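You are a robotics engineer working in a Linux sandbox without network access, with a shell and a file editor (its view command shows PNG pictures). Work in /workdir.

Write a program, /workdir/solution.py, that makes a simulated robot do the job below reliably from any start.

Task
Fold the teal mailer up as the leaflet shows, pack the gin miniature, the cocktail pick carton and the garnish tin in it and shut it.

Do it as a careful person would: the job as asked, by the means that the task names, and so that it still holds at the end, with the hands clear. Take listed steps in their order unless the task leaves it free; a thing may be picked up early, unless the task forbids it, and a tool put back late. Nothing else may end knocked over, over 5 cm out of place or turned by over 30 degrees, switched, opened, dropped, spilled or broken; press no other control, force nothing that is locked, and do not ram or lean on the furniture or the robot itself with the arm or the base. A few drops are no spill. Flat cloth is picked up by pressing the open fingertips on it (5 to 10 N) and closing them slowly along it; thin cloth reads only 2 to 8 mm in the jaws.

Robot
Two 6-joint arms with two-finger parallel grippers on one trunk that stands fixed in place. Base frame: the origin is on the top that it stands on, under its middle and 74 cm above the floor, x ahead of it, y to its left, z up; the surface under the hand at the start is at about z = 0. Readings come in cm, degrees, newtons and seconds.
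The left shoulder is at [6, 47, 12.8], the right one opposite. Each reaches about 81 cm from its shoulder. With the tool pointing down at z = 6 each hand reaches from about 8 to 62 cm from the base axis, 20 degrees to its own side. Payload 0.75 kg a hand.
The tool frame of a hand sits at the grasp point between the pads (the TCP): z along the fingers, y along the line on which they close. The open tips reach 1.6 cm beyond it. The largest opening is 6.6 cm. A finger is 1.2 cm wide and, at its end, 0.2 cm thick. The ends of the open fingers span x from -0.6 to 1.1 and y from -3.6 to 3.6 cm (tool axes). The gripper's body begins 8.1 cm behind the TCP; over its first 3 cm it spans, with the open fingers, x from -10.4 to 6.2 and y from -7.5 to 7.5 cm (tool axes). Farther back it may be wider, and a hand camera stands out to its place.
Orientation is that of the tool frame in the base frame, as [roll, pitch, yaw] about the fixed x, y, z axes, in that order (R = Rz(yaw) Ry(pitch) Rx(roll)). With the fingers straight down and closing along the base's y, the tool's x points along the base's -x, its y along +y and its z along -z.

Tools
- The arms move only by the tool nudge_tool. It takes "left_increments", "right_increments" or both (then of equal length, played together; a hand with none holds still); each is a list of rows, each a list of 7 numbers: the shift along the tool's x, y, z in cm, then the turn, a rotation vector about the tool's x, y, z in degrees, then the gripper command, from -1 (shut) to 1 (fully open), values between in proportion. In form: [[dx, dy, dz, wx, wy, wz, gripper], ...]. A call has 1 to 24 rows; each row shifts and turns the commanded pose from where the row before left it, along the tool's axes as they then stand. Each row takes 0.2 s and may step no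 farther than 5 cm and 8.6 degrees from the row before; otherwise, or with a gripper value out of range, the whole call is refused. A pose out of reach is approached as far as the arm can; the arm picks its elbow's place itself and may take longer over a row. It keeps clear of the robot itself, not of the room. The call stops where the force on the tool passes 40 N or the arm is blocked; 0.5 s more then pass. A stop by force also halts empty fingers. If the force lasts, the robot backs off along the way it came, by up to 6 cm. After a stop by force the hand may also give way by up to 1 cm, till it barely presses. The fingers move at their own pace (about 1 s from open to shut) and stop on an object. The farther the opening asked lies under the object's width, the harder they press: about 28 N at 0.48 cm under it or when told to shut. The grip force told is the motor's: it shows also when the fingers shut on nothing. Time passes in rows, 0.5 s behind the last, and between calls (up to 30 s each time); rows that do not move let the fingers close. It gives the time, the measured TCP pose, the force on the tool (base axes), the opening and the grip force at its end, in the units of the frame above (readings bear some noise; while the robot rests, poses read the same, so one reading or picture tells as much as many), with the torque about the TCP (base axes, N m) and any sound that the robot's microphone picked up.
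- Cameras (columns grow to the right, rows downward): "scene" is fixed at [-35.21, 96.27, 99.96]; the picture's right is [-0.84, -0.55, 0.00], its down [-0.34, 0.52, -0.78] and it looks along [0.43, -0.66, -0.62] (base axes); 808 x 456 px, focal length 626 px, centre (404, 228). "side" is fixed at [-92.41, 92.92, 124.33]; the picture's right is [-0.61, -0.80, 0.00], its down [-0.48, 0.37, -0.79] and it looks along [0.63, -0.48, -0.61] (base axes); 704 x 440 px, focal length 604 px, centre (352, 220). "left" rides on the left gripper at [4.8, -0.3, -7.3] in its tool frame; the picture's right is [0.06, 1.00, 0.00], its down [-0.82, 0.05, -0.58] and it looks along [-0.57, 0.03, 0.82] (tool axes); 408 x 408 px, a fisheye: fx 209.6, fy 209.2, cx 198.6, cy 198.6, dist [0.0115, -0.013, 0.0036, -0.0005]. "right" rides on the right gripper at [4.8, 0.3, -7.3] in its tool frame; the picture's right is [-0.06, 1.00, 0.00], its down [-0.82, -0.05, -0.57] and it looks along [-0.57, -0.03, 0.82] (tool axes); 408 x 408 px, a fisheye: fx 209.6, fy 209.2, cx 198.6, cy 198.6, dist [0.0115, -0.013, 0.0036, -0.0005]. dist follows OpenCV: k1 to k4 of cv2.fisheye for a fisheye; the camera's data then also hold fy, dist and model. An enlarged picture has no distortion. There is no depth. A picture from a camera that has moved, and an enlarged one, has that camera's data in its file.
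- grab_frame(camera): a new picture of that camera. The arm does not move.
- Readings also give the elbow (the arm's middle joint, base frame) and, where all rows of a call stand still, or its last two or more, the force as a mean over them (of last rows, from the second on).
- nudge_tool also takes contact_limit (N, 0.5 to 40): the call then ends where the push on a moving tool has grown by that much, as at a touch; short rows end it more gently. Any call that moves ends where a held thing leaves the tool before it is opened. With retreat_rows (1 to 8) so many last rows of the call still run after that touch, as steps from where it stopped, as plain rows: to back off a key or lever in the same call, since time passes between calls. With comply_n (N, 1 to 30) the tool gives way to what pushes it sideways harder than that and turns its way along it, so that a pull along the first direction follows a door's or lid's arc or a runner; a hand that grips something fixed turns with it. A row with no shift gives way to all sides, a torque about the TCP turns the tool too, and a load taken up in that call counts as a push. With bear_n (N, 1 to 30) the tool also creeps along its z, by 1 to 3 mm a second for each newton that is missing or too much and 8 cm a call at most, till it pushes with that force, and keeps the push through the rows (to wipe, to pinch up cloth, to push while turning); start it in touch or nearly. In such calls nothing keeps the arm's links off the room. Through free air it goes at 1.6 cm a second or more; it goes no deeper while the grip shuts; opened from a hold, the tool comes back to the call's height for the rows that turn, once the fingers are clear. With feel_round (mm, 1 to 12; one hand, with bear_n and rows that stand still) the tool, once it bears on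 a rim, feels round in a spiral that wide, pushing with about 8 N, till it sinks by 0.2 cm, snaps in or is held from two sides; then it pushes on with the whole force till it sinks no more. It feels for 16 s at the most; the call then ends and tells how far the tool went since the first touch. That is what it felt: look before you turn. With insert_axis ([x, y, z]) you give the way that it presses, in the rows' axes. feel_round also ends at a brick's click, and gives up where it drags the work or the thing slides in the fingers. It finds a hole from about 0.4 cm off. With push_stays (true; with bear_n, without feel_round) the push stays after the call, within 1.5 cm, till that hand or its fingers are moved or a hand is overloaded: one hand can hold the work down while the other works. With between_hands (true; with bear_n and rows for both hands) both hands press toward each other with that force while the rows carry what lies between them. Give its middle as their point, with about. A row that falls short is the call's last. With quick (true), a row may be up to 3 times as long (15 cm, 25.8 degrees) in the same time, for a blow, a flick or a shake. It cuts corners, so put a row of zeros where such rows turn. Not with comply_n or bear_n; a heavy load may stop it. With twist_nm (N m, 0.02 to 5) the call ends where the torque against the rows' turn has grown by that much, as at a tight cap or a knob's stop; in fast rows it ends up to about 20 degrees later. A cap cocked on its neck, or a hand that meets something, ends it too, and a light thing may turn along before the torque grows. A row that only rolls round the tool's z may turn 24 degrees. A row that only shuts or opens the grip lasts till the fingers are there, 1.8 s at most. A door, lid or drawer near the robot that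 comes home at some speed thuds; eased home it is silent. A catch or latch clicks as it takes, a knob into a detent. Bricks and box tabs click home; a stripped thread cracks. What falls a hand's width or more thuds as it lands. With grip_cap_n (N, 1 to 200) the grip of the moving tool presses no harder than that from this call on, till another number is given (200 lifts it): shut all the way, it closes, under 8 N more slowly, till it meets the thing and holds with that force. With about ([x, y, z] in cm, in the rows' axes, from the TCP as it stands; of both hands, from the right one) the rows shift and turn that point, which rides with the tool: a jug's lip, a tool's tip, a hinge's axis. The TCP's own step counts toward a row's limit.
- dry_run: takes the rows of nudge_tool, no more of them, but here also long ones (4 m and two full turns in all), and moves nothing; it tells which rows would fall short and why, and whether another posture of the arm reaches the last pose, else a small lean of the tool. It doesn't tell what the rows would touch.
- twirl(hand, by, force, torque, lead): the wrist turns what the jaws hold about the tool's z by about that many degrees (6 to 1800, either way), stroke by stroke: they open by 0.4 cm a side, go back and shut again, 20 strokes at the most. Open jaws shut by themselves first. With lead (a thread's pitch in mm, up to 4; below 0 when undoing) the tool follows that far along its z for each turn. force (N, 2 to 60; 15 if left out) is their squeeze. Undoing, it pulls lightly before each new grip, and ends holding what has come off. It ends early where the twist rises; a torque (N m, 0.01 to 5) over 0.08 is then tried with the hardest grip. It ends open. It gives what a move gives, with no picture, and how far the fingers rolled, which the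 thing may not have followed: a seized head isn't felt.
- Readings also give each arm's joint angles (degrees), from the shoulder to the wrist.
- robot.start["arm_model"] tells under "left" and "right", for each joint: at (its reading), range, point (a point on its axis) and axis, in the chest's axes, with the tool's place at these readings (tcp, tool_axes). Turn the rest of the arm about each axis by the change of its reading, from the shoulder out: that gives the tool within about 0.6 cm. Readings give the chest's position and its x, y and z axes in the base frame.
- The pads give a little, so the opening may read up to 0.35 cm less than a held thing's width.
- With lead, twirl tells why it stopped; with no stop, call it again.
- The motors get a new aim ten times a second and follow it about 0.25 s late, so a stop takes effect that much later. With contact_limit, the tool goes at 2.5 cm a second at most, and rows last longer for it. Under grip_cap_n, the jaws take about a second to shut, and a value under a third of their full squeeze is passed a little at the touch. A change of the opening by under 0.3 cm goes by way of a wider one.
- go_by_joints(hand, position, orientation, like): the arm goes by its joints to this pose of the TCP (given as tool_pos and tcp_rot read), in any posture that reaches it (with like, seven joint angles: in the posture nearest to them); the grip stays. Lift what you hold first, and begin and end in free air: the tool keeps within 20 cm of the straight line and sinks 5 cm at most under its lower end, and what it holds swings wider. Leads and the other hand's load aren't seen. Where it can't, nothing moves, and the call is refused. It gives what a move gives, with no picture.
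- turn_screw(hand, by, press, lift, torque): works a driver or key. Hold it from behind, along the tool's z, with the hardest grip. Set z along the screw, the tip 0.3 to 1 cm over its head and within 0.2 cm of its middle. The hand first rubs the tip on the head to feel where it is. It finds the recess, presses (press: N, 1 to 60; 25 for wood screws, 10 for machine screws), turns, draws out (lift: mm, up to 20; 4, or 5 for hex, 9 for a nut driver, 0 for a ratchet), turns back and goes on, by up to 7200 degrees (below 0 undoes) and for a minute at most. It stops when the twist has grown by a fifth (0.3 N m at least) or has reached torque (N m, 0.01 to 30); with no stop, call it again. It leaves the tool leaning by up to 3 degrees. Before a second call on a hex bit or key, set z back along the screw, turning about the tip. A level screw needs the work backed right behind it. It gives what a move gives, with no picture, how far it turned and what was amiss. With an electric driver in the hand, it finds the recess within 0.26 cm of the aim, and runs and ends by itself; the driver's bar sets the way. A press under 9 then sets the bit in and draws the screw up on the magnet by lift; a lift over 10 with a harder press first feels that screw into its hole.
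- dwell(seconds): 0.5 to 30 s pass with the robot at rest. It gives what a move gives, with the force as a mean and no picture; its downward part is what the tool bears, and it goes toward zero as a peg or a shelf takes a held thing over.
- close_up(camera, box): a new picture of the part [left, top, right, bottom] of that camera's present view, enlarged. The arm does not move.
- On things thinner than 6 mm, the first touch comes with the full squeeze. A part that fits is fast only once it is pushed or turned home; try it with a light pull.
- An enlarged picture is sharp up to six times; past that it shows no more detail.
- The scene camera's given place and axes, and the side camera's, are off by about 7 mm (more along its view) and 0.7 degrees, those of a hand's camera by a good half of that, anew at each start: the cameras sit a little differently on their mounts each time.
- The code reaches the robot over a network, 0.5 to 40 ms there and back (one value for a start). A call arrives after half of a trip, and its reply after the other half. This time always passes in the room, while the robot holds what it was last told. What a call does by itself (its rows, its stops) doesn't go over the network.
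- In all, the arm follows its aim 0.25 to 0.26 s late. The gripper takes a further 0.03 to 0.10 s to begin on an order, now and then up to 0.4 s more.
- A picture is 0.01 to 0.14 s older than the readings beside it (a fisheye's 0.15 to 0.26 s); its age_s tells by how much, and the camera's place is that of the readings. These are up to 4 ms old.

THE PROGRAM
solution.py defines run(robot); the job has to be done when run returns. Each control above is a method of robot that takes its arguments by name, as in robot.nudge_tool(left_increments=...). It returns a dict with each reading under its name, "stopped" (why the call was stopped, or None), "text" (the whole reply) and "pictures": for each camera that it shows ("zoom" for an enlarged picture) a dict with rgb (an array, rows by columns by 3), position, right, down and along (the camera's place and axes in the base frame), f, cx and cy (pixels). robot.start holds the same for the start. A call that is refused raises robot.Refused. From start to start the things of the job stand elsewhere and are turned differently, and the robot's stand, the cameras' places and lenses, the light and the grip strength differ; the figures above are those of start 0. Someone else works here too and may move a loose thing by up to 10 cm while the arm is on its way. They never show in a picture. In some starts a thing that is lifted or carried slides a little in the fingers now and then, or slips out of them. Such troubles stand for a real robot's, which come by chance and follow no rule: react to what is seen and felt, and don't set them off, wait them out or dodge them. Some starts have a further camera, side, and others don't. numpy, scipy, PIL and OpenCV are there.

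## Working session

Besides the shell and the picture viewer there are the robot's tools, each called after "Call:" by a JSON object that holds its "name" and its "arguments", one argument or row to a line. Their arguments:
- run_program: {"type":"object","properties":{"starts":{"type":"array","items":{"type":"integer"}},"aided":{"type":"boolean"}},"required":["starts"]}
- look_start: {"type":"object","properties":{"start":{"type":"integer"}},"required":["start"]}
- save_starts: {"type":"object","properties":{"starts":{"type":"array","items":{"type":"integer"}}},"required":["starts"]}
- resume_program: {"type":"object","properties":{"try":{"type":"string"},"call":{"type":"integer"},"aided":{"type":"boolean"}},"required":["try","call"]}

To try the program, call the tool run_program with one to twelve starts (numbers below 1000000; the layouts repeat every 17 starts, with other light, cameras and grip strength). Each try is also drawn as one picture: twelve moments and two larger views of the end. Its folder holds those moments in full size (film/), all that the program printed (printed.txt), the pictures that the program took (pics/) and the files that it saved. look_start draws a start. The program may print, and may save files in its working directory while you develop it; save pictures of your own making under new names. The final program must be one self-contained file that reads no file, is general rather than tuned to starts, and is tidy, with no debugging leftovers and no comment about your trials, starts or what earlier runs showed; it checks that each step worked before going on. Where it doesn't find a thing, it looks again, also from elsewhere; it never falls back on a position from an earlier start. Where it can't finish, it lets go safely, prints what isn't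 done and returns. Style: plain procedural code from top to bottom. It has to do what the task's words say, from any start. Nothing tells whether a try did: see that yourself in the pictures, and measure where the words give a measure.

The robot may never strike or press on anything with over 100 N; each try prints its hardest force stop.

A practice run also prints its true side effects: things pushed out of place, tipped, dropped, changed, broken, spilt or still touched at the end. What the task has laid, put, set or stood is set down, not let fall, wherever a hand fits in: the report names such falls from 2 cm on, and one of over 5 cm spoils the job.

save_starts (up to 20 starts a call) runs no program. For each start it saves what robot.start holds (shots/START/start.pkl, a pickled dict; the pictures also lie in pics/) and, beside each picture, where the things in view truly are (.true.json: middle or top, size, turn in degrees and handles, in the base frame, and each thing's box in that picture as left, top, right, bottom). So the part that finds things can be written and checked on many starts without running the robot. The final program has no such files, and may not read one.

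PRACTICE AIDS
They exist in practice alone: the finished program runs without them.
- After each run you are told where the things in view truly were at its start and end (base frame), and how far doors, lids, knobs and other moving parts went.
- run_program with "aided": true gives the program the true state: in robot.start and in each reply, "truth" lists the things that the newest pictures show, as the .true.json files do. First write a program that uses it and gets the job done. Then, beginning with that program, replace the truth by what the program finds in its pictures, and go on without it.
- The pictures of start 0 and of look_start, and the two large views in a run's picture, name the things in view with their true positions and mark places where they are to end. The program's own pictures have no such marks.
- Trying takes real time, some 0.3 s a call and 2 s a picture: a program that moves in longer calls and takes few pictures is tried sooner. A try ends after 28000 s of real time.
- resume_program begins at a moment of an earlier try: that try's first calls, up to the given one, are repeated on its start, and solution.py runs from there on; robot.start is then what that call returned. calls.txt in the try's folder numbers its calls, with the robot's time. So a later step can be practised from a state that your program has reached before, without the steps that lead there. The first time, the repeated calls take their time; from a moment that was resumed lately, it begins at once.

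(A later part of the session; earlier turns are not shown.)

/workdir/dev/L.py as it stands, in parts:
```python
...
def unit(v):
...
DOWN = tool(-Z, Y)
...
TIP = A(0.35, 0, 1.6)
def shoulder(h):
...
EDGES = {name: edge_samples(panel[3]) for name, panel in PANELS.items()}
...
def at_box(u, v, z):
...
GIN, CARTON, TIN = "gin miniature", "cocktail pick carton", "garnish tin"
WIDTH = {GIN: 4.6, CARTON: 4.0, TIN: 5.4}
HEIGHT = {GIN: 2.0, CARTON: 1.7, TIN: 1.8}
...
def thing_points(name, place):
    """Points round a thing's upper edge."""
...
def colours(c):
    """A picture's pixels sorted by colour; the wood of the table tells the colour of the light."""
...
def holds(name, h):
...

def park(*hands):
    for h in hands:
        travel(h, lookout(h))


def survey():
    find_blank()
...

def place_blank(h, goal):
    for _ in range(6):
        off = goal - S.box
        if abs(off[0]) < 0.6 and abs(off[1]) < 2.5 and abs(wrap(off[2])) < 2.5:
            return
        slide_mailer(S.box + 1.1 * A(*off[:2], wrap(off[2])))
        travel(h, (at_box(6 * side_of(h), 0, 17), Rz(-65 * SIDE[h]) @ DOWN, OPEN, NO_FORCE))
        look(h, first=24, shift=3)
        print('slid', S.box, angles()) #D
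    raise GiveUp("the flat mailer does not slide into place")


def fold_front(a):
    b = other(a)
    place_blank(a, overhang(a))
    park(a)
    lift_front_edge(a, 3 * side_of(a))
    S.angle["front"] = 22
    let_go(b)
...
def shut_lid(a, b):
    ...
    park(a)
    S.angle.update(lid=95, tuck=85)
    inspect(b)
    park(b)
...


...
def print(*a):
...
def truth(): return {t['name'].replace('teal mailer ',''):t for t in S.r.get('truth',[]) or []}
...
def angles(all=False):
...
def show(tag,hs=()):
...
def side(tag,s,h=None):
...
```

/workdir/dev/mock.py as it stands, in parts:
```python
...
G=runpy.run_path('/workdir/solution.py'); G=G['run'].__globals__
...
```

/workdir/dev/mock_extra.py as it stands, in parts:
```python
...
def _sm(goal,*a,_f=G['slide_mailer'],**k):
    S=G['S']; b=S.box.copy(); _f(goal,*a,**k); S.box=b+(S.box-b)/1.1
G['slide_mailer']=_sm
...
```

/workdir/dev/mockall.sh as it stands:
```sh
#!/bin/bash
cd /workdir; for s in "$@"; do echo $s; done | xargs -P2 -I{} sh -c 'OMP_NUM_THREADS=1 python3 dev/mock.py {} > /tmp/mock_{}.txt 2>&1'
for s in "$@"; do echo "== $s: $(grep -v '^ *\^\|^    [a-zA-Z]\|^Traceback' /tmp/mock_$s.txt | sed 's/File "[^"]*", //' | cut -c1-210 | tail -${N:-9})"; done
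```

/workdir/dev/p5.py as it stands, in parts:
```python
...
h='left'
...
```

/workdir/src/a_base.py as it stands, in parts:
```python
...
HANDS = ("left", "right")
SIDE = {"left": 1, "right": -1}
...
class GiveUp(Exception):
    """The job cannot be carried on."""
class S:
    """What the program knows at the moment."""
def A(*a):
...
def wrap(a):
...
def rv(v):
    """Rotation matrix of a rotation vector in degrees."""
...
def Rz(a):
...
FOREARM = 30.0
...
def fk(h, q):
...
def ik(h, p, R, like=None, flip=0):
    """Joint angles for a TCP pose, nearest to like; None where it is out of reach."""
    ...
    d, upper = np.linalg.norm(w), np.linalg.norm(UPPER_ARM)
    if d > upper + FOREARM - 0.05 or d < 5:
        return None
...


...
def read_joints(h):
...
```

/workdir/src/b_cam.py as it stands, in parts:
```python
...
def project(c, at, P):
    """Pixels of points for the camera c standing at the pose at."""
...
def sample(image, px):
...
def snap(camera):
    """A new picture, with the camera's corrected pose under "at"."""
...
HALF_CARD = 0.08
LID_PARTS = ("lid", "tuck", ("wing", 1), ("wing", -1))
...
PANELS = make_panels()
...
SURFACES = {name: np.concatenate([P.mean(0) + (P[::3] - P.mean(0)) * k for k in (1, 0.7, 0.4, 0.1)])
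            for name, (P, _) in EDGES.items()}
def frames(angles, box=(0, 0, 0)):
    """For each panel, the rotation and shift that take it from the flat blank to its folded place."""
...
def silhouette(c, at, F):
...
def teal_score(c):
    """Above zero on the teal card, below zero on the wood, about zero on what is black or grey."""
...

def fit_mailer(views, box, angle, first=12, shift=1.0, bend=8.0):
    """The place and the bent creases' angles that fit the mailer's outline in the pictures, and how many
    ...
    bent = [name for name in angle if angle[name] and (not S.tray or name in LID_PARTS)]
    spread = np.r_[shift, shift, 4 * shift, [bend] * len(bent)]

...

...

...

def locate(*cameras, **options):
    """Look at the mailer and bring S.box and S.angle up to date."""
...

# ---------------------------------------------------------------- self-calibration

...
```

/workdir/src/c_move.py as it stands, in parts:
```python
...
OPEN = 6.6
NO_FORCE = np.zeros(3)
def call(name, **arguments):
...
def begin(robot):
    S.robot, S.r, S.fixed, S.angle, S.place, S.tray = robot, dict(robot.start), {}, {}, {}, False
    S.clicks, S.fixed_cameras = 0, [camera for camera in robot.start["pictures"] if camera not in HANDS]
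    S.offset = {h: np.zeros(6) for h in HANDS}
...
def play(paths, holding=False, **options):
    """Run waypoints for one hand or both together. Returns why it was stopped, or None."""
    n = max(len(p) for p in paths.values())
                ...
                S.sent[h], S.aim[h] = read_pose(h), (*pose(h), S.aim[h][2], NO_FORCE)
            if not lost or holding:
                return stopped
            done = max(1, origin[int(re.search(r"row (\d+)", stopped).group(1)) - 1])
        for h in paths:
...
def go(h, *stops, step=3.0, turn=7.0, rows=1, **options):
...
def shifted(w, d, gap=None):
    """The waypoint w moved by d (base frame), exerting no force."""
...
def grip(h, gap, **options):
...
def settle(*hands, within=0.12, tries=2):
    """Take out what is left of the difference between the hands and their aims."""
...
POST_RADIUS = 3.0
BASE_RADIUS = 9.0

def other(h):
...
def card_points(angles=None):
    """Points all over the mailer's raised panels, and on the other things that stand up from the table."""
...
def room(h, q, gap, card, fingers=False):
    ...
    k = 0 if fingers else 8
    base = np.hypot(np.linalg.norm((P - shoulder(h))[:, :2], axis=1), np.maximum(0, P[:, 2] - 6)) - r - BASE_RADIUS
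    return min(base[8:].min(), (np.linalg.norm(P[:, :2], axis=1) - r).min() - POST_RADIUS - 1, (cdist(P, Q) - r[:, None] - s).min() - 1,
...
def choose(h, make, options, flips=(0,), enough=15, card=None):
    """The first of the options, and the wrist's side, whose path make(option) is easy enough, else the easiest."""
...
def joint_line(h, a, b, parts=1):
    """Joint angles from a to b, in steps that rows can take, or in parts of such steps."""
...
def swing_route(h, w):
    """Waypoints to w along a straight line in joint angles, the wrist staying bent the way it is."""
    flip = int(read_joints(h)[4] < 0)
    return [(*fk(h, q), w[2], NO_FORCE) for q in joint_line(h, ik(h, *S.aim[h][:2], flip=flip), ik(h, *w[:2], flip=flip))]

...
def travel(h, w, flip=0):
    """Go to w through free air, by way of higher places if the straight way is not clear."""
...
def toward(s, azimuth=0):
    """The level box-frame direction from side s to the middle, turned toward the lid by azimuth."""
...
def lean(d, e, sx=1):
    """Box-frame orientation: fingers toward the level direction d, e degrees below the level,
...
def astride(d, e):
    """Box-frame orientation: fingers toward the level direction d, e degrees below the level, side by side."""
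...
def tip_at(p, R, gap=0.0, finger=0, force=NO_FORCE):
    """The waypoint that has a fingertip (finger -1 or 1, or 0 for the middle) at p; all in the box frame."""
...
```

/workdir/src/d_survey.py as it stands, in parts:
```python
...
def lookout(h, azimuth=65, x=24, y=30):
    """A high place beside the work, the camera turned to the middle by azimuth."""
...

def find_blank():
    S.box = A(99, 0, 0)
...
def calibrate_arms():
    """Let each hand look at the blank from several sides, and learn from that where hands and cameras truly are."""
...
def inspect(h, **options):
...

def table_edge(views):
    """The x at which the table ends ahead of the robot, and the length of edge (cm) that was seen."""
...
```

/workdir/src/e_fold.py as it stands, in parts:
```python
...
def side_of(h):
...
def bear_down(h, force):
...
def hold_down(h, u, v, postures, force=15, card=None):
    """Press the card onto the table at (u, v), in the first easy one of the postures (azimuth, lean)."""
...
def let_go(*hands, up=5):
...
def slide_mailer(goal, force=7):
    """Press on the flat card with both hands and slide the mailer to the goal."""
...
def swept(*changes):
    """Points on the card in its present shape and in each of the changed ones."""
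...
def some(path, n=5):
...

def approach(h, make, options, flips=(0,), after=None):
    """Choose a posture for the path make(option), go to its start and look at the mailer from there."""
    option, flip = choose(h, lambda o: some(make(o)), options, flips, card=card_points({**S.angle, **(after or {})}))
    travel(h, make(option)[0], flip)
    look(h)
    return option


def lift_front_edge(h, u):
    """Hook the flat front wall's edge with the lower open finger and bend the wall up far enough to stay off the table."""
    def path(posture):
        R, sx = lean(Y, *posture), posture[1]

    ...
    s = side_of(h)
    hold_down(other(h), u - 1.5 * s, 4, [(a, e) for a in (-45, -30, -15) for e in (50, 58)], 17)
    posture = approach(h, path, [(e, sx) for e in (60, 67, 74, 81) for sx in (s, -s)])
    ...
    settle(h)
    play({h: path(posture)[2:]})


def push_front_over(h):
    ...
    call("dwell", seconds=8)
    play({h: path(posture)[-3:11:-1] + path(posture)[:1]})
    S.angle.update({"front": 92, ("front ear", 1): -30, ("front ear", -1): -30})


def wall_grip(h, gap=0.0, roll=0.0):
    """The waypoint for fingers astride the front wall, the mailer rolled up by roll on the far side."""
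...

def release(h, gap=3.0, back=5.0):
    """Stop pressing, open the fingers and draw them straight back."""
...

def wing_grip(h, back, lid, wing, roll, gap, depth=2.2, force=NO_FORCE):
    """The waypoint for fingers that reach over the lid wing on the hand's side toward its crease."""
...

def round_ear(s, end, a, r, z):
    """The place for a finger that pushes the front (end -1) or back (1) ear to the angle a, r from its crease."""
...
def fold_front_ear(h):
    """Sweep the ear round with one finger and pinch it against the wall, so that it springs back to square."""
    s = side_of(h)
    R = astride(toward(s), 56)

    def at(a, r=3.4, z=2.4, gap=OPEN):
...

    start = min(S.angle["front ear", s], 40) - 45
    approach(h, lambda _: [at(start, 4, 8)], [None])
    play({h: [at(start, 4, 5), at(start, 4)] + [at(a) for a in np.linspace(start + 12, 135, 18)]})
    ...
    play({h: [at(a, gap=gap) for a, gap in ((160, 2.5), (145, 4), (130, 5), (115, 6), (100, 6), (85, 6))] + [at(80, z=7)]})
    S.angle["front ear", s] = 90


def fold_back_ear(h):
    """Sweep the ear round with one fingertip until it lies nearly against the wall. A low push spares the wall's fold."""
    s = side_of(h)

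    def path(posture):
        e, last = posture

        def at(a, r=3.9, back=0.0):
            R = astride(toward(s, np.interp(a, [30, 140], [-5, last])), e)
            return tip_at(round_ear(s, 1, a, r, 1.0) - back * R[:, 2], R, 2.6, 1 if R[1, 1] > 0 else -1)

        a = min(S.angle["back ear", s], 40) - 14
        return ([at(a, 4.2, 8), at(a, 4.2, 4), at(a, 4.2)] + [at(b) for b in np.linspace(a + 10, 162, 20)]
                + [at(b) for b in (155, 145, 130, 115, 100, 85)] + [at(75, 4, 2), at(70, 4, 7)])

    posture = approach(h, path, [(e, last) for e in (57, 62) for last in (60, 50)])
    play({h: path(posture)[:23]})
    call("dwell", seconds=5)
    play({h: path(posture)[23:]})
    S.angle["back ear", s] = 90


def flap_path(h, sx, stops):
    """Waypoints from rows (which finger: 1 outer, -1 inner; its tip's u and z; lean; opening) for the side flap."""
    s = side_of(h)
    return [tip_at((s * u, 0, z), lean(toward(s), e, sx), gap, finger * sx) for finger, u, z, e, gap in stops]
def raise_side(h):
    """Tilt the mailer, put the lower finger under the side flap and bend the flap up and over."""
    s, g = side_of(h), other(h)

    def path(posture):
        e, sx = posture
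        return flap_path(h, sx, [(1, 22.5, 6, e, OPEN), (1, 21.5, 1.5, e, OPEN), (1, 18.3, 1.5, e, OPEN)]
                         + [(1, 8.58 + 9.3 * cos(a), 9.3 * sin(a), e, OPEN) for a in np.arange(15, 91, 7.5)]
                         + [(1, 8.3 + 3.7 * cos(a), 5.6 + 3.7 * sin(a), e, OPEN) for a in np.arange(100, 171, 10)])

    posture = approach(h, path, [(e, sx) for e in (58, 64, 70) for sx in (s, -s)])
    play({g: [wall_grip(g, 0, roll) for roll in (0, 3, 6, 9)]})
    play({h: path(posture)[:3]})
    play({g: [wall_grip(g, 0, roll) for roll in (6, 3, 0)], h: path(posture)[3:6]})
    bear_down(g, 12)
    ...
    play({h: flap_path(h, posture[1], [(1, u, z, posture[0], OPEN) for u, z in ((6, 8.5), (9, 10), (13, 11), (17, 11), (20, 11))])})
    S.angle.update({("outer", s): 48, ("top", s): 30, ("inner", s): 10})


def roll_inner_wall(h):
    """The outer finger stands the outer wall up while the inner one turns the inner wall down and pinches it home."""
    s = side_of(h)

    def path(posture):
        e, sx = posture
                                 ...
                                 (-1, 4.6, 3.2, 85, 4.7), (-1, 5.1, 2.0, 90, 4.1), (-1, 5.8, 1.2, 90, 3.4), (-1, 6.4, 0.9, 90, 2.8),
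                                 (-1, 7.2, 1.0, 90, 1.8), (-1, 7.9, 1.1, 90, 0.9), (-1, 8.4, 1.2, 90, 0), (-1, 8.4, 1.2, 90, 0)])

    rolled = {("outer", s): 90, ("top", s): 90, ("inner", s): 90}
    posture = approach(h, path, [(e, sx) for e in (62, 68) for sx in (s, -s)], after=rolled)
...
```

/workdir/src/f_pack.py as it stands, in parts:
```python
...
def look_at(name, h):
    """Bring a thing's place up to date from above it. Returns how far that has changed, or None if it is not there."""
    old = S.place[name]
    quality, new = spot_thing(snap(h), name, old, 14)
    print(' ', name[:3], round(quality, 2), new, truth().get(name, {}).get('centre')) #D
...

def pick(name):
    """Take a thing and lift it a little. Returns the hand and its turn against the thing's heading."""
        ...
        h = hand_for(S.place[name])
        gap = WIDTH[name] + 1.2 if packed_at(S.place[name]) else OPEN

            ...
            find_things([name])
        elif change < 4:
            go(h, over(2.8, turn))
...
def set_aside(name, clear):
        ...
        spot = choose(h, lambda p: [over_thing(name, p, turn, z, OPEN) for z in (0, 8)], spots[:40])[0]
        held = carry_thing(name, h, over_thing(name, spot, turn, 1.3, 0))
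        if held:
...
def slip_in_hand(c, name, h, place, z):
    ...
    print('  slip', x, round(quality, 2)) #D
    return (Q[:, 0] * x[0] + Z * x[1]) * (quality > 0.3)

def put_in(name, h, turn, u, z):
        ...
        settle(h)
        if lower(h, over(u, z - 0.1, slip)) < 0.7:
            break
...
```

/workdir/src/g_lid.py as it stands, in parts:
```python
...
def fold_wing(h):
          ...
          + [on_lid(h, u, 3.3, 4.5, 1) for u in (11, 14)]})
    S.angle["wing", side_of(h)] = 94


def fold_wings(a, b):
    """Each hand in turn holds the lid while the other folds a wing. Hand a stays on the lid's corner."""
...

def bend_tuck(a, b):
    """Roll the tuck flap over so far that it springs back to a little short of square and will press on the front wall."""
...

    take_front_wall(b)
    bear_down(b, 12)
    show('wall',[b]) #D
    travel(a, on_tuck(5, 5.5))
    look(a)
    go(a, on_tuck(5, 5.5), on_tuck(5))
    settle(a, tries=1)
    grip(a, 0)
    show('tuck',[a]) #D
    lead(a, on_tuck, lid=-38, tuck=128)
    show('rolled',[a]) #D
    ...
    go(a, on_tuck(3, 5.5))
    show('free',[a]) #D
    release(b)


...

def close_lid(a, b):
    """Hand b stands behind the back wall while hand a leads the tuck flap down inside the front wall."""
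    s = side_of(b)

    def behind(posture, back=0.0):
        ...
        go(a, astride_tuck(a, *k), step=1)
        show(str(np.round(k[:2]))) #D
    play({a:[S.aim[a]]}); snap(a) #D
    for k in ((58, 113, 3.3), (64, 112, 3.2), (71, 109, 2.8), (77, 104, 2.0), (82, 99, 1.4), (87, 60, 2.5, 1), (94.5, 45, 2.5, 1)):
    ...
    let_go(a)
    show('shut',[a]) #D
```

```bash
cd /workdir && python3 - <<'EOF'
def sub(f,a,b):
    s=open(f).read(); assert a in s,(f,a); open(f,'w').write(s.replace(a,b,1))
def cut(f,a,b,new):
    s=open(f).read(); i=s.index(a); j=s.index(b,i) if b else len(s); open(f,'w').write(s[:i]+new+s[j:])

# ---------- vision
f='src/b_cam.py'
cut(f,'def fit_mailer(','    spread = np.r_[shift','''def fit_mailer(views, box, angle, first=12, shift=1.0, bend=5.0):
    """The place and the bent creases' angles that fit the mailer's outline in the pictures, and how many
    edge points then agree."""
    bent = [name for name in angle if angle[name] and (not S.tray or name in LID_PARTS)]
''')
cut(f,'def locate(','# ---------------------------------------------------------------- self-cal','''def backdrop(c):
    """1 well inside the teal card, -1 well inside the table or the floor, 0 where a picture does not tell."""
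    if "backdrop" not in c:
        card, ground = (cv2.erode(np.uint8(mask), np.ones((3, 3), np.uint8)) for mask in (colours(c)["teal"], teal_score(c) < -8))
        c["backdrop"] = np.float32(card) - np.float32(ground)
    return c["backdrop"]


def covered(c, box, angle):
    """The areas (square cm) of card and of ground that the mailer's outline takes in, in one picture."""
    seen = silhouette(c, c["at"], frames(angle, box)) * backdrop(c)
    return A((seen > 0).sum(), (seen < 0).sum()) * (np.linalg.norm(c["at"][0] - A(*box[:2], 3)) / c["f"]) ** 2


def search_mailer(views):
    """The place within 13 cm and 40 degrees of the last one at which the mailer's shape lies best on teal."""
    F = frames(S.angle)
    P = np.concatenate([SURFACES[name] @ F[name][0].T + F[name][1] for name in PANELS])[::5]
    places = np.stack(np.meshgrid(*[np.arange(-13, 13.1, 1)] * 2, 0), -1).reshape(-1, 1, 3) + A(*S.box[:2], 0)
    best = (-99, S.box)
    for yaw in S.box[2] + np.arange(-40, 41, 5):
        W = places + P @ Rz(yaw).T
        score = sum(sample(cv2.blur(backdrop(c), (5, 5)), project(c, c["at"], W)).mean(1) for c in views)
        if score.max() > best[0]:
            best = (score.max(), A(*places[score.argmax(), 0, :2], yaw))
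    return best[1]


def locate(*cameras, learn=(), **options):
    """Look at the mailer and bring its place, and the angles of the creases in learn, up to date."""
    views = [snap(camera) for camera in cameras]
    box, angle, agree = fit_mailer(views, S.box, S.angle, **options)
    card, ground = sum(covered(c, box, angle) for c in views)
    if agree < 25 or ground > 0.06 * card:
        more = views + [snap(camera) for camera in S.fixed if camera not in cameras]
        found = fit_mailer(views, search_mailer(more), S.angle, first=18, shift=2)
        before, after = (sum(covered(c, *fit[:2]) for c in more) @ (1, -2) for fit in ((box, angle), found))
        print('  search', agree, round(card), round(ground), round(before), round(after), found[0], found[2]) #D
        if after > before + 0.08 * abs(after):
            box, angle, agree = found
    if agree >= 25:
        S.box = box
        S.angle.update({name: angle[name] for name in learn if name in angle})
    return views


def look(h, **options):
    """Let the hand come to rest, and locate the mailer with its camera."""
    play({h: [S.aim[h]]})
    return locate(h, **options)[0]


def shape_seen(views, shapes):
    """Which of the shapes (changed crease angles) the pictures show. The first stands unless another fits clearly better."""
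    scores = np.zeros(len(shapes))
    for c in views:
        box = fit_mailer([c], S.box, S.angle, first=8)[0]
        scores += [covered(c, box, {**S.angle, **shape}) @ (1, -1) for shape in shapes]
    print('  shapes', np.round(scores - scores[0]).astype(int)[1:]) #D
    scores[0] += 5
    return shapes[scores.argmax()]


''')

# ---------- moving
f='src/c_move.py'
sub(f,'''            if not lost or holding:
                return stopped
''','''            if not lost and "as was asked" not in stopped:
                raise GiveUp("a hand met something in its way")
            if not lost or holding:
                return stopped
''')
sub(f,'''"""Run waypoints for one hand or both together. Returns why it was stopped, or None."""''','''"""Run waypoints for one hand or both together. Returns why it was stopped (a touch, a lost hold), or None."""''')
sub(f,"BASE_RADIUS = 9.0","BASE_RADIUS = 10.5")
sub(f,"np.maximum(0, P[:, 2] - 6))","np.maximum(0, P[:, 2] - 11))")
sub(f,'''    flip = int(read_joints(h)[4] < 0)
    return [(*fk(h, q), w[2], NO_FORCE) for q in joint_line(h, ik(h, *S.aim[h][:2], flip=flip), ik(h, *w[:2], flip=flip))]''',
'''    start = read_joints(h) + S.offset[h]
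    return [(*fk(h, q), w[2], NO_FORCE) for q in joint_line(h, start, ik(h, *w[:2], flip=int(start[4] < 0)))]''')
sub(f,"    S.clicks, S.fixed_cameras","    S.holder = None\n    S.clicks, S.fixed_cameras")
sub('src/a_base.py',"if d > upper + FOREARM - 0.05 or d < 5:","if d > upper + FOREARM - 0.01 or d < 5:")

f='src/d_survey.py'
sub(f,'''def table_edge(''','''def check_shape(h, shapes):
    """Look which of the shapes the mailer has now, and note it. True if it is the first."""
    S.angle.update(shapes[0])
    shape = shape_seen([inspect(h)] + [snap(camera) for camera in S.fixed], shapes)
    S.angle.update(shape)
    show(f'check {"ok" if shape is shapes[0] else shape}') #D
    return shape is shapes[0]


def table_edge(''')

# ---------- folding
f='src/e_fold.py'
cut(f,'def approach(','def lift_front_edge','''def approach(h, make, options, flips=(0,), after=None):
    """Choose a posture for the path make(option), go to its start and look at the mailer from there."""
    for _ in range(3):
        option, flip = choose(h, lambda o: some(make(o)), options, flips, card=card_points({**S.angle, **(after or {})}))
        travel(h, make(option)[0], flip)
        look(h)
        if np.linalg.norm(make(option)[0][0] - S.aim[h][0]) < 1.8:
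            return option
    raise GiveUp("the mailer does not stay in its place")


''')
sub(f,'''    S.angle.update({"front": 92, ("front ear", 1): -30, ("front ear", -1): -30})
''','')
cut(f,'def wall_grip(','def release(','''def rolled_up(h, roll, pivot, p, R):
    """A box-frame place and orientation once the mailer is tilted by roll about the line pivot cm out on the side of h."""
    s = side_of(h)
    turn, pivot = rv(Y * s * roll), A(pivot * s, 0, 0)
    return pivot + turn @ (p - pivot), turn @ R


def wall_grip(h, gap=0.0, roll=0.0, pivot=8.55, u=None):
    """The waypoint for fingers astride the front wall, u from its middle, the mailer rolled up on the far side."""
    s, u = side_of(h), (5.0 if S.tray else 4.0) if u is None else u
    return tip_at(*rolled_up(h, roll, pivot, A(s * u, -5.35, 3.5 if S.tray else 3.0), astride(toward(s), 56)), gap)


def pinches_card(h):
    print('  gap', S.r[h + "_finger_gap"]) #D
    return S.r[h + "_finger_gap"] > 0.065


def take_front_wall(h, u=None):
    approach(h, lambda _: [shifted(wall_grip(h, 3, u=u), Z * 5)], [None])
    go(h, shifted(wall_grip(h, 3, u=u), Z * 4), wall_grip(h, 3, u=u))
    settle(h, tries=1)
    grip(h, 0)
    if not pinches_card(h):
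        raise GiveUp("the front wall was missed")
    S.angle["front"] = 90


def carry(h, goal, u=None):
    """Slide the mailer to the goal by the front wall that the hand holds."""
    start, turn, path = S.box, wrap(goal[2] - S.box[2]), []
    n = int(max(np.linalg.norm((goal - start)[:2]) / 1.5, abs(turn) / 4, 2))
    for k in np.arange(1, n + 1) / n:
        S.box = start + A(*(goal - start)[:2], turn) * k
        path.append(shifted(wall_grip(h, u=u), Z * 0.3 * (k < 1)))
    play({h: path})


def hold_wall(h):
    """Have the hand h hold the mailer down by its front wall, at the working place."""
    if S.holder != h:
        if S.holder:
            release(S.holder)
        S.holder = None
        take_front_wall(h)
        if np.abs((S.box - S.work) / (0.8, 1.5, 3)).max() > 1:
            carry(h, S.work)
        bear_down(h, 12)
        S.holder = h


''')
cut(f,'def wing_grip(','def round_ear','''def wing_grip(h, back, lid, wing, roll, gap, out=0.0, force=NO_FORCE):
    """The waypoint for fingers that reach over the lid wing on the hand's side toward its crease, or stand out cm off."""
    s = side_of(h)
    R, t = frames({"back": back, "lid": lid, ("wing", s): wing})["wing", s]
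    p = R @ A(s * 9.9, 17, HALF_CARD) + t + s * out * X
    return tip_at(*rolled_up(other(h), roll, 19.67, p, R @ lean(toward(s), 0, -SIDE[h])), gap, force=force)


def fold_back(h):
    """The other hand lifts the blank by the front wall, so that this one can take a lid wing and lead the back wall
    over by it. The wall is held on the lifted side, where the blank's weight does not twist it in the fingers."""
    g, u, tilt = other(h), -3.5, 11.0
    back, lid = S.angle.get("back", 0), S.angle.get("lid", 0)
    keys = np.array([(0, 0, 15, tilt, 0), (18, 20, 20, 0, 0), (40, 20, 15, 0, 0), (95, -18, 0, 0, 1)] if back < 20 else
                    [(back, lid, 10, 0, 0), (95, -18, 0, 0, 1)])
    take_front_wall(g, u)
    carry(g, S.lifting if back < 20 else S.work, u)
    play({g: [wall_grip(g, 0, roll, 19.67, u) for roll in np.linspace(0, keys[0, 3], 6)]})
    travel(h, wing_grip(h, *keys[0, :4], OPEN, 6), 1)
    settle(h)
    snap(h); print('  wing', truth().get(('right' if side_of(h)>0 else 'left')+' lid wing',{}).get('centre'), angles()) #D
    go(h, wing_grip(h, *keys[0, :4], OPEN), step=1.5)
    settle(h, tries=1)
    grip(h, 0)
    show('gripped',HANDS) #D
    if not pinches_card(h):
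        raise GiveUp("the lid wing was missed")
    start, paths = S.box, {h: [], g: []}
    for back in np.r_[np.linspace(2, 18, 8), np.linspace(23, 95, 16)]:
        if back > keys[0, 0]:
            back, lid, wing, roll, way = (np.interp(back, keys[:, 0], k) for k in keys.T)
            S.box = start + (S.work - start) * way
            paths[h].append(wing_grip(h, back, lid, wing, roll, 0))
            paths[g].append(wall_grip(g, 0, roll, 19.67, u))
    if play(paths, holding=True):
        raise GiveUp("the lid wing slipped from the fingers")
    bear_down(g, 12)
    poses = np.linspace((95, -18, 0), (164, -86, 0), 13)
    play({h: [wing_grip(h, *angles, 0, 0, force=-Z * np.interp(angles[0], [120, 164], [0, 8])) for angles in poses]})
    bear_down(h, 20)
    call("dwell", seconds=15)
    show('held',[h]) #D
    play({h: [wing_grip(h, *angles, 0, 0) for angles in np.linspace(poses[-1], (108, -42, 0), 12)]})
    release(h)
    release(g)


''')
sub(f,'''    """Sweep the ear round with one finger and pinch it against the wall, so that it springs back to square."""
    s = side_of(h)
''','''    """Sweep the ear round with one finger and pinch it against the wall, so that it springs back to square."""
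    hold_wall(other(h))
    s = side_of(h)
''')
sub(f,'''    start = min(S.angle["front ear", s], 40) - 45
''','''    start = max(min(S.angle["front ear", s], 40) - 40, -100)
''')
sub(f,'''    S.angle["front ear", s] = 90
''','')
cut(f,'def fold_back_ear','def flap_path','''def fold_back_ear(h):
    """Sweep the ear round with one fingertip until it lies nearly against the wall. A low push spares the wall's fold."""
    hold_wall(other(h))
    s = side_of(h)

    def path(posture):
        e, last = posture

        def at(a, r=3.9, back=0.0):
            R = astride(toward(s, np.interp(a, [30, 140], [-5, last])), e)
            gap = np.interp(a, [-20, 40], [5, 2.6])
            return tip_at(round_ear(s, 1, a, r, 1.0) - back * R[:, 2], R, gap, 1 if R[1, 1] > 0 else -1)

        a = min(S.angle["back ear", s], 0) - 18
        return ([at(a, 4.4, 8), at(a, 4.4, 4), at(a, 4.4)] + [at(b) for b in np.linspace(a + 10, 162, 20)]
                + [at(b) for b in (155, 145, 130, 115, 100, 85)] + [at(75, 4, 2), at(70, 4, 7)])

    posture = approach(h, path, [(e, last) for e in (57, 62) for last in (60, 50)])
    play({h: path(posture)[:23]})
    call("dwell", seconds=5)
    play({h: path(posture)[23:]})
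    S.angle.update(back=86, lid=-56)


''')
sub(f,'''    s, g = side_of(h), other(h)

    def path(posture):
        e, sx = posture
        return flap_path(h, sx, [(1, 22.5''','''    s, g = side_of(h), other(h)
    pivot = 8.55 if S.angle.get(("outer", -s), 0) > 20 else 15
    hold_wall(g)

    def path(posture):
        e, sx = posture
        return flap_path(h, sx, [(1, 22.5''')
sub(f,"[wall_grip(g, 0, roll) for roll in (0, 3, 6, 9)]","[wall_grip(g, 0, roll, pivot) for roll in (0, 3, 6, 9)]")
sub(f,"[wall_grip(g, 0, roll) for roll in (6, 3, 0)]","[wall_grip(g, 0, roll, pivot) for roll in (6, 3, 0)]")
sub(f,'''    S.angle.update({("outer", s): 48, ("top", s): 30, ("inner", s): 10})
''','')
sub(f,'''pinches it home."""
    s = side_of(h)
''','''pinches it home."""
    hold_wall(other(h))
    s = side_of(h)
''')
sub(f,"(-1, 7.2, 1.0, e" if 0 else "(-1, 7.2, 1.0, 90, 1.8), (-1, 7.9, 1.1, 90, 0.9), (-1, 8.4, 1.2, 90, 0), (-1, 8.4, 1.2, 90, 0)])","(-1, 7.2, 0.9, 90, 1.8), (-1, 7.9, 0.9, 90, 0.9), (-1, 8.4, 0.9, 90, 0), (-1, 8.4, 0.9, 90, 0)])")
cut(f,'''    rolled = {("outer", s): 90''',None,'''    posture = approach(h, path, [(e, sx) for e in (62, 68) for sx in (s, -s)], after=side_wall(s, 90, 90, 90))
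    stops = path(posture)
    for part in (stops[:8], stops[8:]):
        go(h, *part, rows=2)
    side('rolled',s,h) #D
    release(h, 2.5)


def side_wall(s, outer, top, inner):
    return {("outer", s): outer, ("top", s): top, ("inner", s): inner}


def click_tabs(h):
    """Press on the inner edge of the side wall's top until both tabs have clicked into the floor. Where they stand
    beside their slots, pinch the double wall together once more."""
    s = side_of(h)

    def at(z, force=0.0):
        return tip_at((8.2 * s, 0, z), astride(toward(s), 99), 0, force=(0, 0, -force))

    def pinch(sx):
        return flap_path(h, sx, [(-1, 6.8, 8, 90, 3), (-1, 6.8, 1.3, 90, 3), (-1, 8.4, 1.2, 90, 0), (-1, 8.4, 1.2, 90, 0)])

    for again in range(3):
        if again:
            stops = pinch(approach(h, pinch, (s, -s)))
            go(h, stops[1])
            go(h, *stops[2:], rows=4)
            release(h, 2.5, 7)
        approach(h, lambda _: [at(9)], [None])
        go(h, at(6))
        settle(h)
        for force in (0, 5, 10, 15):
            if S.clicks < S.clicks_due:
                go(h, at(5.5, force), rows=2)
        side('pressed',s,h) #D
        let_go(h)
        if S.clicks >= S.clicks_due:
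            return
''')
EOF
grep -n "card's\|def pressing" src/e_fold.py | head -3
```

```text
9:def pressing(u, v, azimuth, e, s, height=0.0, force=0.0):
```

```bash
cd /workdir && python3 - <<'EOF'
def sub(f,a,b):
    s=open(f).read(); assert a in s,(f,a); open(f,'w').write(s.replace(a,b,1))
def cut(f,a,b,new):
    s=open(f).read(); i=s.index(a); j=s.index(b,i) if b else len(s); open(f,'w').write(s[:i]+new+s[j:])
f='src/e_fold.py'
s=open(f).read().replace('S.clicks < S.clicks_due','S.clicks < 2').replace('S.clicks >= S.clicks_due','S.clicks >= 2'); open(f,'w').write(s)
sub(f,'''pinch the double wall together once more."""
    s = side_of(h)
''','''pinch the double wall together once more."""
    s = side_of(h)
    if S.angle["outer", s] < 90:
        roll_inner_wall(h)
        S.angle.update(side_wall(s, 90, 90, 90))
''')
sub(f,'''def lift_front_edge(h, u):''','''def place_blank(h, goal):
    for _ in range(6):
        off = A(*(goal - S.box)[:2], wrap(goal[2] - S.box[2]))
        if np.abs(off / (0.6, 2.5, 2.5)).max() < 1:
            return
        slide_mailer(S.box + 1.08 * off)
        travel(h, (at_box(6 * side_of(h), 0, 17), Rz(-65 * SIDE[h]) @ DOWN, OPEN, NO_FORCE))
        look(h, first=24, shift=3)
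        print('slid', S.box, angles()) #D
    raise GiveUp("the flat mailer does not slide into place")


def overhang(h):
    """The blank's place with the front wall's edge out over the table's, within the reach of the hand h."""
    return A(S.edge - 8.5, SIDE[h] * max(3, 1.4 * (S.edge - 35)), 90)


def lift_front_edge(h):''')
sub(f,'''    def path(posture):
        R, sx = lean(Y, *posture), posture[1]

        def at(a, r, z=0.0''','''    place_blank(h, overhang(h))
    park(h)
    s = side_of(h)
    u = 3 * s

    def path(posture):
        R, sx = lean(Y, *posture), posture[1]

        def at(a, r, z=0.0''')
sub(f,'''    s = side_of(h)
    hold_down(other(h), u - 1.5 * s''','''    hold_down(other(h), u - 1.5 * s''')
sub(f,'''    play({h: path(posture)[2:]})
''','''    play({h: path(posture)[2:]})
    let_go(other(h))
''')
sub(f,'''    s = side_of(h)
    hold_down(other(h), -6 * s''','''    if not S.angle["front"]:
        lift_front_edge(h)
    s = side_of(h)
    hold_down(other(h), -6 * s''')
sub(f,'''    play({h: path(posture)[-3:11:-1] + path(posture)[:1]})
''','''    play({h: path(posture)[-3:11:-1] + path(posture)[:1]})
    let_go(other(h))
''')
sub('src/d_survey.py','''def find_blank():''','''def park(*hands):
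    for h in hands:
        travel(h, lookout(h))


def find_blank():''')

f='src/g_lid.py'
sub(f,'''    S.angle["wing", side_of(h)] = 94
''','''    S.angle["wing", side_of(h)] = 93
''')
cut(f,'def fold_wings(','def bend_tuck(','''def lid_grip(h):
    """Waypoints before and on the lid: over the flat wing, or past the folded wing onto the corner."""
    if S.angle["wing", side_of(h)] < 30:
        return on_lid(h, 15, 0, 5), on_lid(h, 6, 0, 5)
    return on_lid(h, 12, 0, 2.4, v=24.6), on_lid(h, 5, 0, 2.4, v=20.4)


def take_lid(h):
    go(h, *lid_grip(h), step=2)
    grip(h, 0)
    if not pinches_card(h):
        raise GiveUp("the lid was missed")


def leave_lid(h):
    grip(h, lid_grip(h)[0][2])
    go(h, lid_grip(h)[0])


def fold_wings(first):
    """Each hand in turn holds the lid while the other folds a wing."""
    todo = [h for h in (first, other(first)) if S.angle["wing", side_of(h)] < 80]
    g = other(todo[0])
    if np.abs((S.box - S.work) / (1.2, 2.5, 5)).max() > 1:
        hold_wall(g)
    release_wall()
    travel(g, lid_grip(g)[0], 1)
    take_lid(g)
    lead(g, lambda: shifted(lid_grip(g)[1], 0, 0), lid=-5)
    travel(todo[0], on_lid(todo[0], 16, -2.6, OPEN, 1), 1)
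    for h in todo:
        fold_wing(h)
        show('wing',[h]) #D
        if h != todo[-1]:
            take_lid(h)
            leave_lid(g)
            g = h
    go(h, shifted(S.aim[h], A(0, 6 * SIDE[h], 6)))
    leave_lid(g)


''')
sub(f,'''def bend_tuck(a, b):''','''def bend_tuck(a):''')
sub(f,'''    take_front_wall(b)
    bear_down(b, 12)
    show('wall',[b]) #D
    travel(a, on_tuck(5, 5.5))
    look(a)
''','''    hold_wall(other(a))
    travel(a, on_tuck(5, 5.5))
    look(a, learn=LID_PARTS[:2])
''')
sub(f,'''    show('tuck',[a]) #D
''','''    if not pinches_card(a):
        raise GiveUp("the tuck flap was missed")
''')
sub(f,'''    show('free',[a]) #D
    release(b)
''','''    release_wall()
''')
sub(f,'''def close_lid(a, b):
    """Hand b stands behind the back wall while hand a leads the tuck flap down inside the front wall."""
    s = side_of(b)
''','''def close_lid(b):
    """Hand b stands behind the back wall while the other leads the tuck flap down inside the front wall."""
    a, s = other(b), side_of(b)
''')
s=open(f).read().replace('    look(a)\n','    look(a, learn=LID_PARTS[:2])\n').replace("        show(str(np.round(k[:2]))) #D\n","        show(str(np.round(k[:2]))) #D\n"); open(f,'w').write(s)
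sub(f,"""    show('shut',[a]) #D""","""    S.angle.update(lid=95, tuck=85)
    park(a)""")
f='src/e_fold.py'
sub(f,'''        if S.holder:
            release(S.holder)
        S.holder = None
        take_front_wall(h)''','''        release_wall()
        take_front_wall(h)''')
sub(f,'''def release(h''','''def release_wall():
    h, S.holder = S.holder, None
    if h:
        release(h)


def release(h''')
sub('src/d_survey.py','''    S.angle.update(shapes[0])
    shape = shape_seen([inspect(h)] + [snap(camera) for camera in S.fixed], shapes)
    S.angle.update(shape)
''','''    S.angle.update(shapes[0])
    shape = shape_seen([inspect(h)] + [snap(camera) for camera in S.fixed], shapes)
    S.angle.update(shape)
''')

f='src/f_pack.py'
sub(f,'''def pick(name):''','''def free_places(name, clear):
    """Places on a thing's side of the table for which clear(its outline) holds, the nearest first."""
    old = S.place[name]
    h = hand_for(old)
    others = np.concatenate([thing_points(n, place) for n, place in S.place.items() if n != name])
    spots = [A(x, y * SIDE[h], old[2] + d) for x in np.arange(2, min(S.edge, 40) - 5.5, 2) for y in range(22, 58, 2)
             for d in ((0,) if name == TIN else (0, 30, -30, 60, -60))]
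    return [p for p in sorted(spots, key=lambda p: np.linalg.norm((p - old) * [1, 1, 0.07]))
            if clear(thing_points(name, p) + [0.5, -1.2 * SIDE[h], 0]) and np.linalg.norm((p - shoulder(h))[:2]) > 19.5
            and cdist(thing_points(name, p), others).min() > 3 and cdist([[*p[:2], 2]], others).min() > 5.5]


def draw_out(name, h):
    """Press on a thing that lies too near the arm's base to be gripped from above, and slide it out."""
    card = swept()
    goal = free_places(name, lambda P: cdist(P[:, :2], np.r_[card[:, :2], [S.box[:2]]]).min() > 2)[0]
    R = astride(unit((shoulder(h) - A(*S.place[name][:2], 0)) * [1, 1, 0]), 62)

    def at(place, z, force=NO_FORCE):
        return A(*place[:2], HEIGHT[name] + 0.25 + z) - R @ TIP, R, 0, force

    travel(h, (*at(S.place[name], 7)[:2], OPEN, NO_FORCE))
    play({h: [S.aim[h]]})
    if look_at(name, h) is not None:
        start = S.place[name]
        go(h, at(start, 3), at(start, 0.5), rows=4)
        settle(h, tries=1)
        go(h, at(start, 0, -6 * Z), rows=3)
        go(h, at(goal, 0, 3 * unit((goal - start) * [1, 1, 0]) - 6 * Z), step=0.8)
        let_go(h)
        S.place[name] = A(*goal[:2], start[2])
        show('drawn out',[h]) #D


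def pick(name):''')
sub(f,'''        gap = WIDTH[name] + 1.2 if''','''        if np.linalg.norm((S.place[name] - shoulder(h))[:2]) < 18:
            draw_out(name, h)
        gap = WIDTH[name] + 1.2 if''')
sub(f,"        elif change < 4:","        elif change < 4 and np.linalg.norm((S.place[name] - shoulder(h))[:2]) > 17.5:")
cut(f,'''        old = S.place[name]
        others = np.concatenate''','''        held = carry_thing''','''        spot = choose(h, lambda p: [over_thing(name, p, turn, z, OPEN) for z in (0, 8)], free_places(name, clear)[:40])[0]
''')
sub(f,'''    return (Q[:, 0] * x[0] + Z * x[1]) * (quality > 0.3)''','''    return Q[:, 0] * x[0] * (quality > 0.3)''')
sub(f,"if lower(h, over(u, z - 0.1, slip)) < 0.7:","if lower(h, over(u, z - 0.1, slip)) < 1.1:")
EOF
cat > src/h_run.py <<'EOF'


# ---------------------------------------------------------------- the job

def survey():
    find_blank()
    views = calibrate_arms()
    S.edge, seen = table_edge(views)
    S.work, S.lifting = A(min(26, S.edge - 6.5), 0, 90), A(32, 0, 90)
    print('edge', S.edge, seen, S.box, list(S.fixed)) #D
    find_things([GIN, CARTON, TIN])


def keeps_clear(goal):
    """A test of whether an outline is out of the way of the blank, as it slides to the goal, and of the folding."""
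    outline = np.concatenate([P[::3] for P, _ in EDGES.values()] + list(SURFACES.values()))
    there = np.linspace(S.box, S.box + A(*(goal - S.box)[:2], wrap(goal[2] - S.box[2])), 8)
    places = np.r_[there, np.linspace(goal, S.lifting, 3)]
    card = np.concatenate([outline @ Rz(yaw).T + A(x, y, 0) for x, y, yaw in places])[:, :2]
    return lambda P: cdist(P[:, :2], card).min() > 1.2 and (np.abs(P[:, 1]) > np.where(P[:, 0] > 16, 24.5, 18)).all()


def clear_the_way():
    """Choose the hand that is to lift the front wall, and move what would be in the way."""
    def in_the_way(h):
        clear = keeps_clear(overhang(h))
        return [name for name, place in S.place.items() if not clear(thing_points(name, place))]

    a = min(HANDS, key=lambda h: 20 * len(in_the_way(h)) + abs(overhang(h)[1] - S.box[1]))
    print('lifter', a, overhang(a), in_the_way(a)) #D
    for name in sorted(in_the_way(a), key=lambda name: -abs(S.place[name][1])):
        set_aside(name, keeps_clear(overhang(a)))
        park(*HANDS)
    return a


def back_off():
    """Let go of the card with both hands, take them out of the way, and look where the mailer is."""
    S.holder = None
    for h in HANDS:
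        if S.aim[h][0][2] < 25:
            try:
                release(h, max(3.0, S.aim[h][2]), 6)
            except GiveUp:
                pass
    park(*HANDS)
    locate(*HANDS, first=18, shift=2)


def persist(what, step, h, shapes, clicks=0, tries=4):
    """Repeat a step until the mailer has the first of the shapes; the others are what a failed try may leave."""
    for _ in range(tries):
        print('STEP', what, h, S.n) #D
        try:
            step(h)
        except GiveUp:
            why() #D
            back_off()
        if check_shape(h, shapes) and S.clicks >= clicks:
            return
        back_off()
    raise GiveUp(what + " could not be folded")


def both(name, angle):
    return {(name, 1): angle, (name, -1): angle}


def fold_tray(a):
    b = other(a)
    persist("the front wall", lift_front_edge, a, [{"front": 22}, {"front": 0}], tries=8)
    persist("the front wall", push_front_over, a,
            [{"front": 96, **both("front ear", -43)}] + [{"front": k, **both("front ear", 0)} for k in (65, 45, 22, 0)])
    persist("the back wall", fold_back, a, [{"back": 95, "lid": -48, **both("back ear", -47)}]
            + [{"back": k, "lid": lid, **both("back ear", 0)} for k in (0, 25, 45, 65) for lid in (0, -25)[:1 + (k > 0)]])
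    for h in (a, b):
        for name, step in (("back ear", fold_back_ear), ("front ear", fold_front_ear)):
            persist("a " + name, step, h, [{(name, side_of(h)): k} for k in (96, 55, 25, -10, -45, -80)])
    for h in (b, a):
        s, S.clicks = side_of(h), 0
        raised, flat = side_wall(s, 48, 30, 5), side_wall(s, 0, 0, 0)
        rolled = [side_wall(s, 90, 90, 90), raised, side_wall(s, 46, 50, 62)]
        persist("an outer side wall", raise_side, h, [raised, flat])
        persist("an inner side wall", roll_inner_wall, h, rolled)
        persist("a side wall's tabs", click_tabs, h, rolled, clicks=2)
    release_wall()
    S.tray = True
    S.angle.update({**both("front ear", 90), **both("back ear", 90), **both("wing", -2), "tuck": -2})
    park(a, b)


def pack_all():
    s = side_of(hand_for(S.place[GIN]))
    pack(GIN, 2.8 * s, FLOOR)
    pack(CARTON, -3.0 * s, FLOOR)
    pack(TIN, -2.8 * s, FLOOR + HEIGHT[CARTON])
    show('PACKED') #D


def shut_lid(a, b):
    inspect(b, learn=LID_PARTS[:1])
    persist("the lid's wings", fold_wings, a, [{"lid": lid, ("wing", 1): right, ("wing", -1): left}
                                               for lid in (-22, -54) for right in (93, -2) for left in (93, -2)])
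    persist("the tuck flap", bend_tuck, a, [{"lid": 2, "tuck": 72}]
            + [{"lid": lid, "tuck": tuck} for lid in (2, -22) for tuck in (35, -2)])
    persist("the lid", close_lid, b, [{"lid": 95, "tuck": 85}] + [{"lid": lid, "tuck": 72} for lid in (75, 55, 40, 25, 10)])
    park(a, b)
    show('END') #D
EOF
cat >> src/dbg.py <<'EOF'
def why():
    import traceback,sys; print('  FAILED',S.n,sys.exc_info()[1],[f'{f.name}:{f.lineno}' for f in traceback.extract_tb(sys.exc_info()[2])][1:5],angles())
EOF
cat > dev/full.py <<'EOF'
def main():
    survey()
    fold_tray(clear_the_way())
    pack_all()
    shut_lid('left','right')
EOF
cat >> dev/mock_extra.py <<'EOF'
G['covered']=lambda *a:np.array([100.,0]); G['shape_seen']=lambda v,s:s[0]; G['pinches_card']=lambda h:True
def _side(tag,*a): G['S'].clicks=2
G['side']=_side
if len(sys.argv)<3: G['print']=lambda *a,**k: print(*a) if str(a[0]).startswith(('  FAILED','why','Trace')) else None
EOF
sed -i 's/b+(S.box-b)\/1.1/b+(S.box-b)\/1.08/' dev/mock_extra.py
python3 dev/mk.py dev/full.py;  N=6 dev/mockall.sh 4 14
```

```text
== 4:    !! 416 {'left': ('LIMIT/SING', array([-83.,  -5., 144.,   0.,  70., 180.]))}
   !! 417 {'left': ('LIMIT/SING', array([ -75.,    5.,  130.,    4.,   73., -175.]))}
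   !! 418 {'left': ('LIMIT/SING', array([ -76.,   -3.,  126.,    3.,   84., -174.]))}
   !! 419 {'left': ('LIMIT/SING', array([ -76.,   -1.,  127.,    3.,   84., -175.]))}
  FAILED 447 the right arm finds no clear way ['fold_wings:1710', 'travel:762']  M[31.5, 5.6, 0.1]y90t0
mock ok t= 739 calls 535
== 14:    !! 397 {'left': ('LIMIT/SING', array([-58.,  -4., 143.,   0.,  70., 180.]))}
   !! 398 {'left': ('LIMIT/SING', array([ -56.,    7.,  128.,    1.,   74., -178.]))}
   !! 399 {'left': ('LIMIT/SING', array([ -56.,   -1.,  124.,    1.,   85., -178.]))}
   !! 400 {'left': ('LIMIT/SING', array([ -56.,    1.,  125.,    1.,   84., -178.]))}
  FAILED 429 the right arm finds no clear way ['fold_wings:1710', 'travel:762']  M[24.7, 5.0, 0.1]y60t0
mock ok t= 726 calls 517
```

```bash
cd /workdir && python3 - <<'EOF'
def sub(f,a,b):
    s=open(f).read(); assert a in s,(f,a); open(f,'w').write(s.replace(a,b,1))
f='src/c_move.py'
sub(f,"BASE_RADIUS = 10.5","BASE_RADIUS = 9.0")
sub(f,"np.maximum(0, P[:, 2] - 11))","np.maximum(0, P[:, 2] - 6))")
sub('src/f_pack.py',"    R = astride(unit((shoulder(h) - A(*S.place[name][:2], 0)) * [1, 1, 0]), 62)\n","    R = astride(unit((shoulder(h) - A(*S.place[name][:2], 0)) * [1, 1, 0]), 66) @ Rz(180)\n")
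EOF
python3 dev/mk.py dev/full.py;  N=4 dev/mockall.sh 2 3 4 5 8 9 11 12 13 14 15 16
```

```text
== 2: mock ok t= 753 calls 535
== 3: mock ok t= 732 calls 516
== 4: mock ok t= 767 calls 554
== 5: mock ok t= 751 calls 535
== 8: mock ok t= 766 calls 544
== 9: mock ok t= 774 calls 554
== 11: mock ok t= 750 calls 535
== 12: mock ok t= 764 calls 543
== 13: mock ok t= 732 calls 516
== 14: mock ok t= 753 calls 535
== 15: mock ok t= 770 calls 537
== 16: mock ok t= 743 calls 527
```

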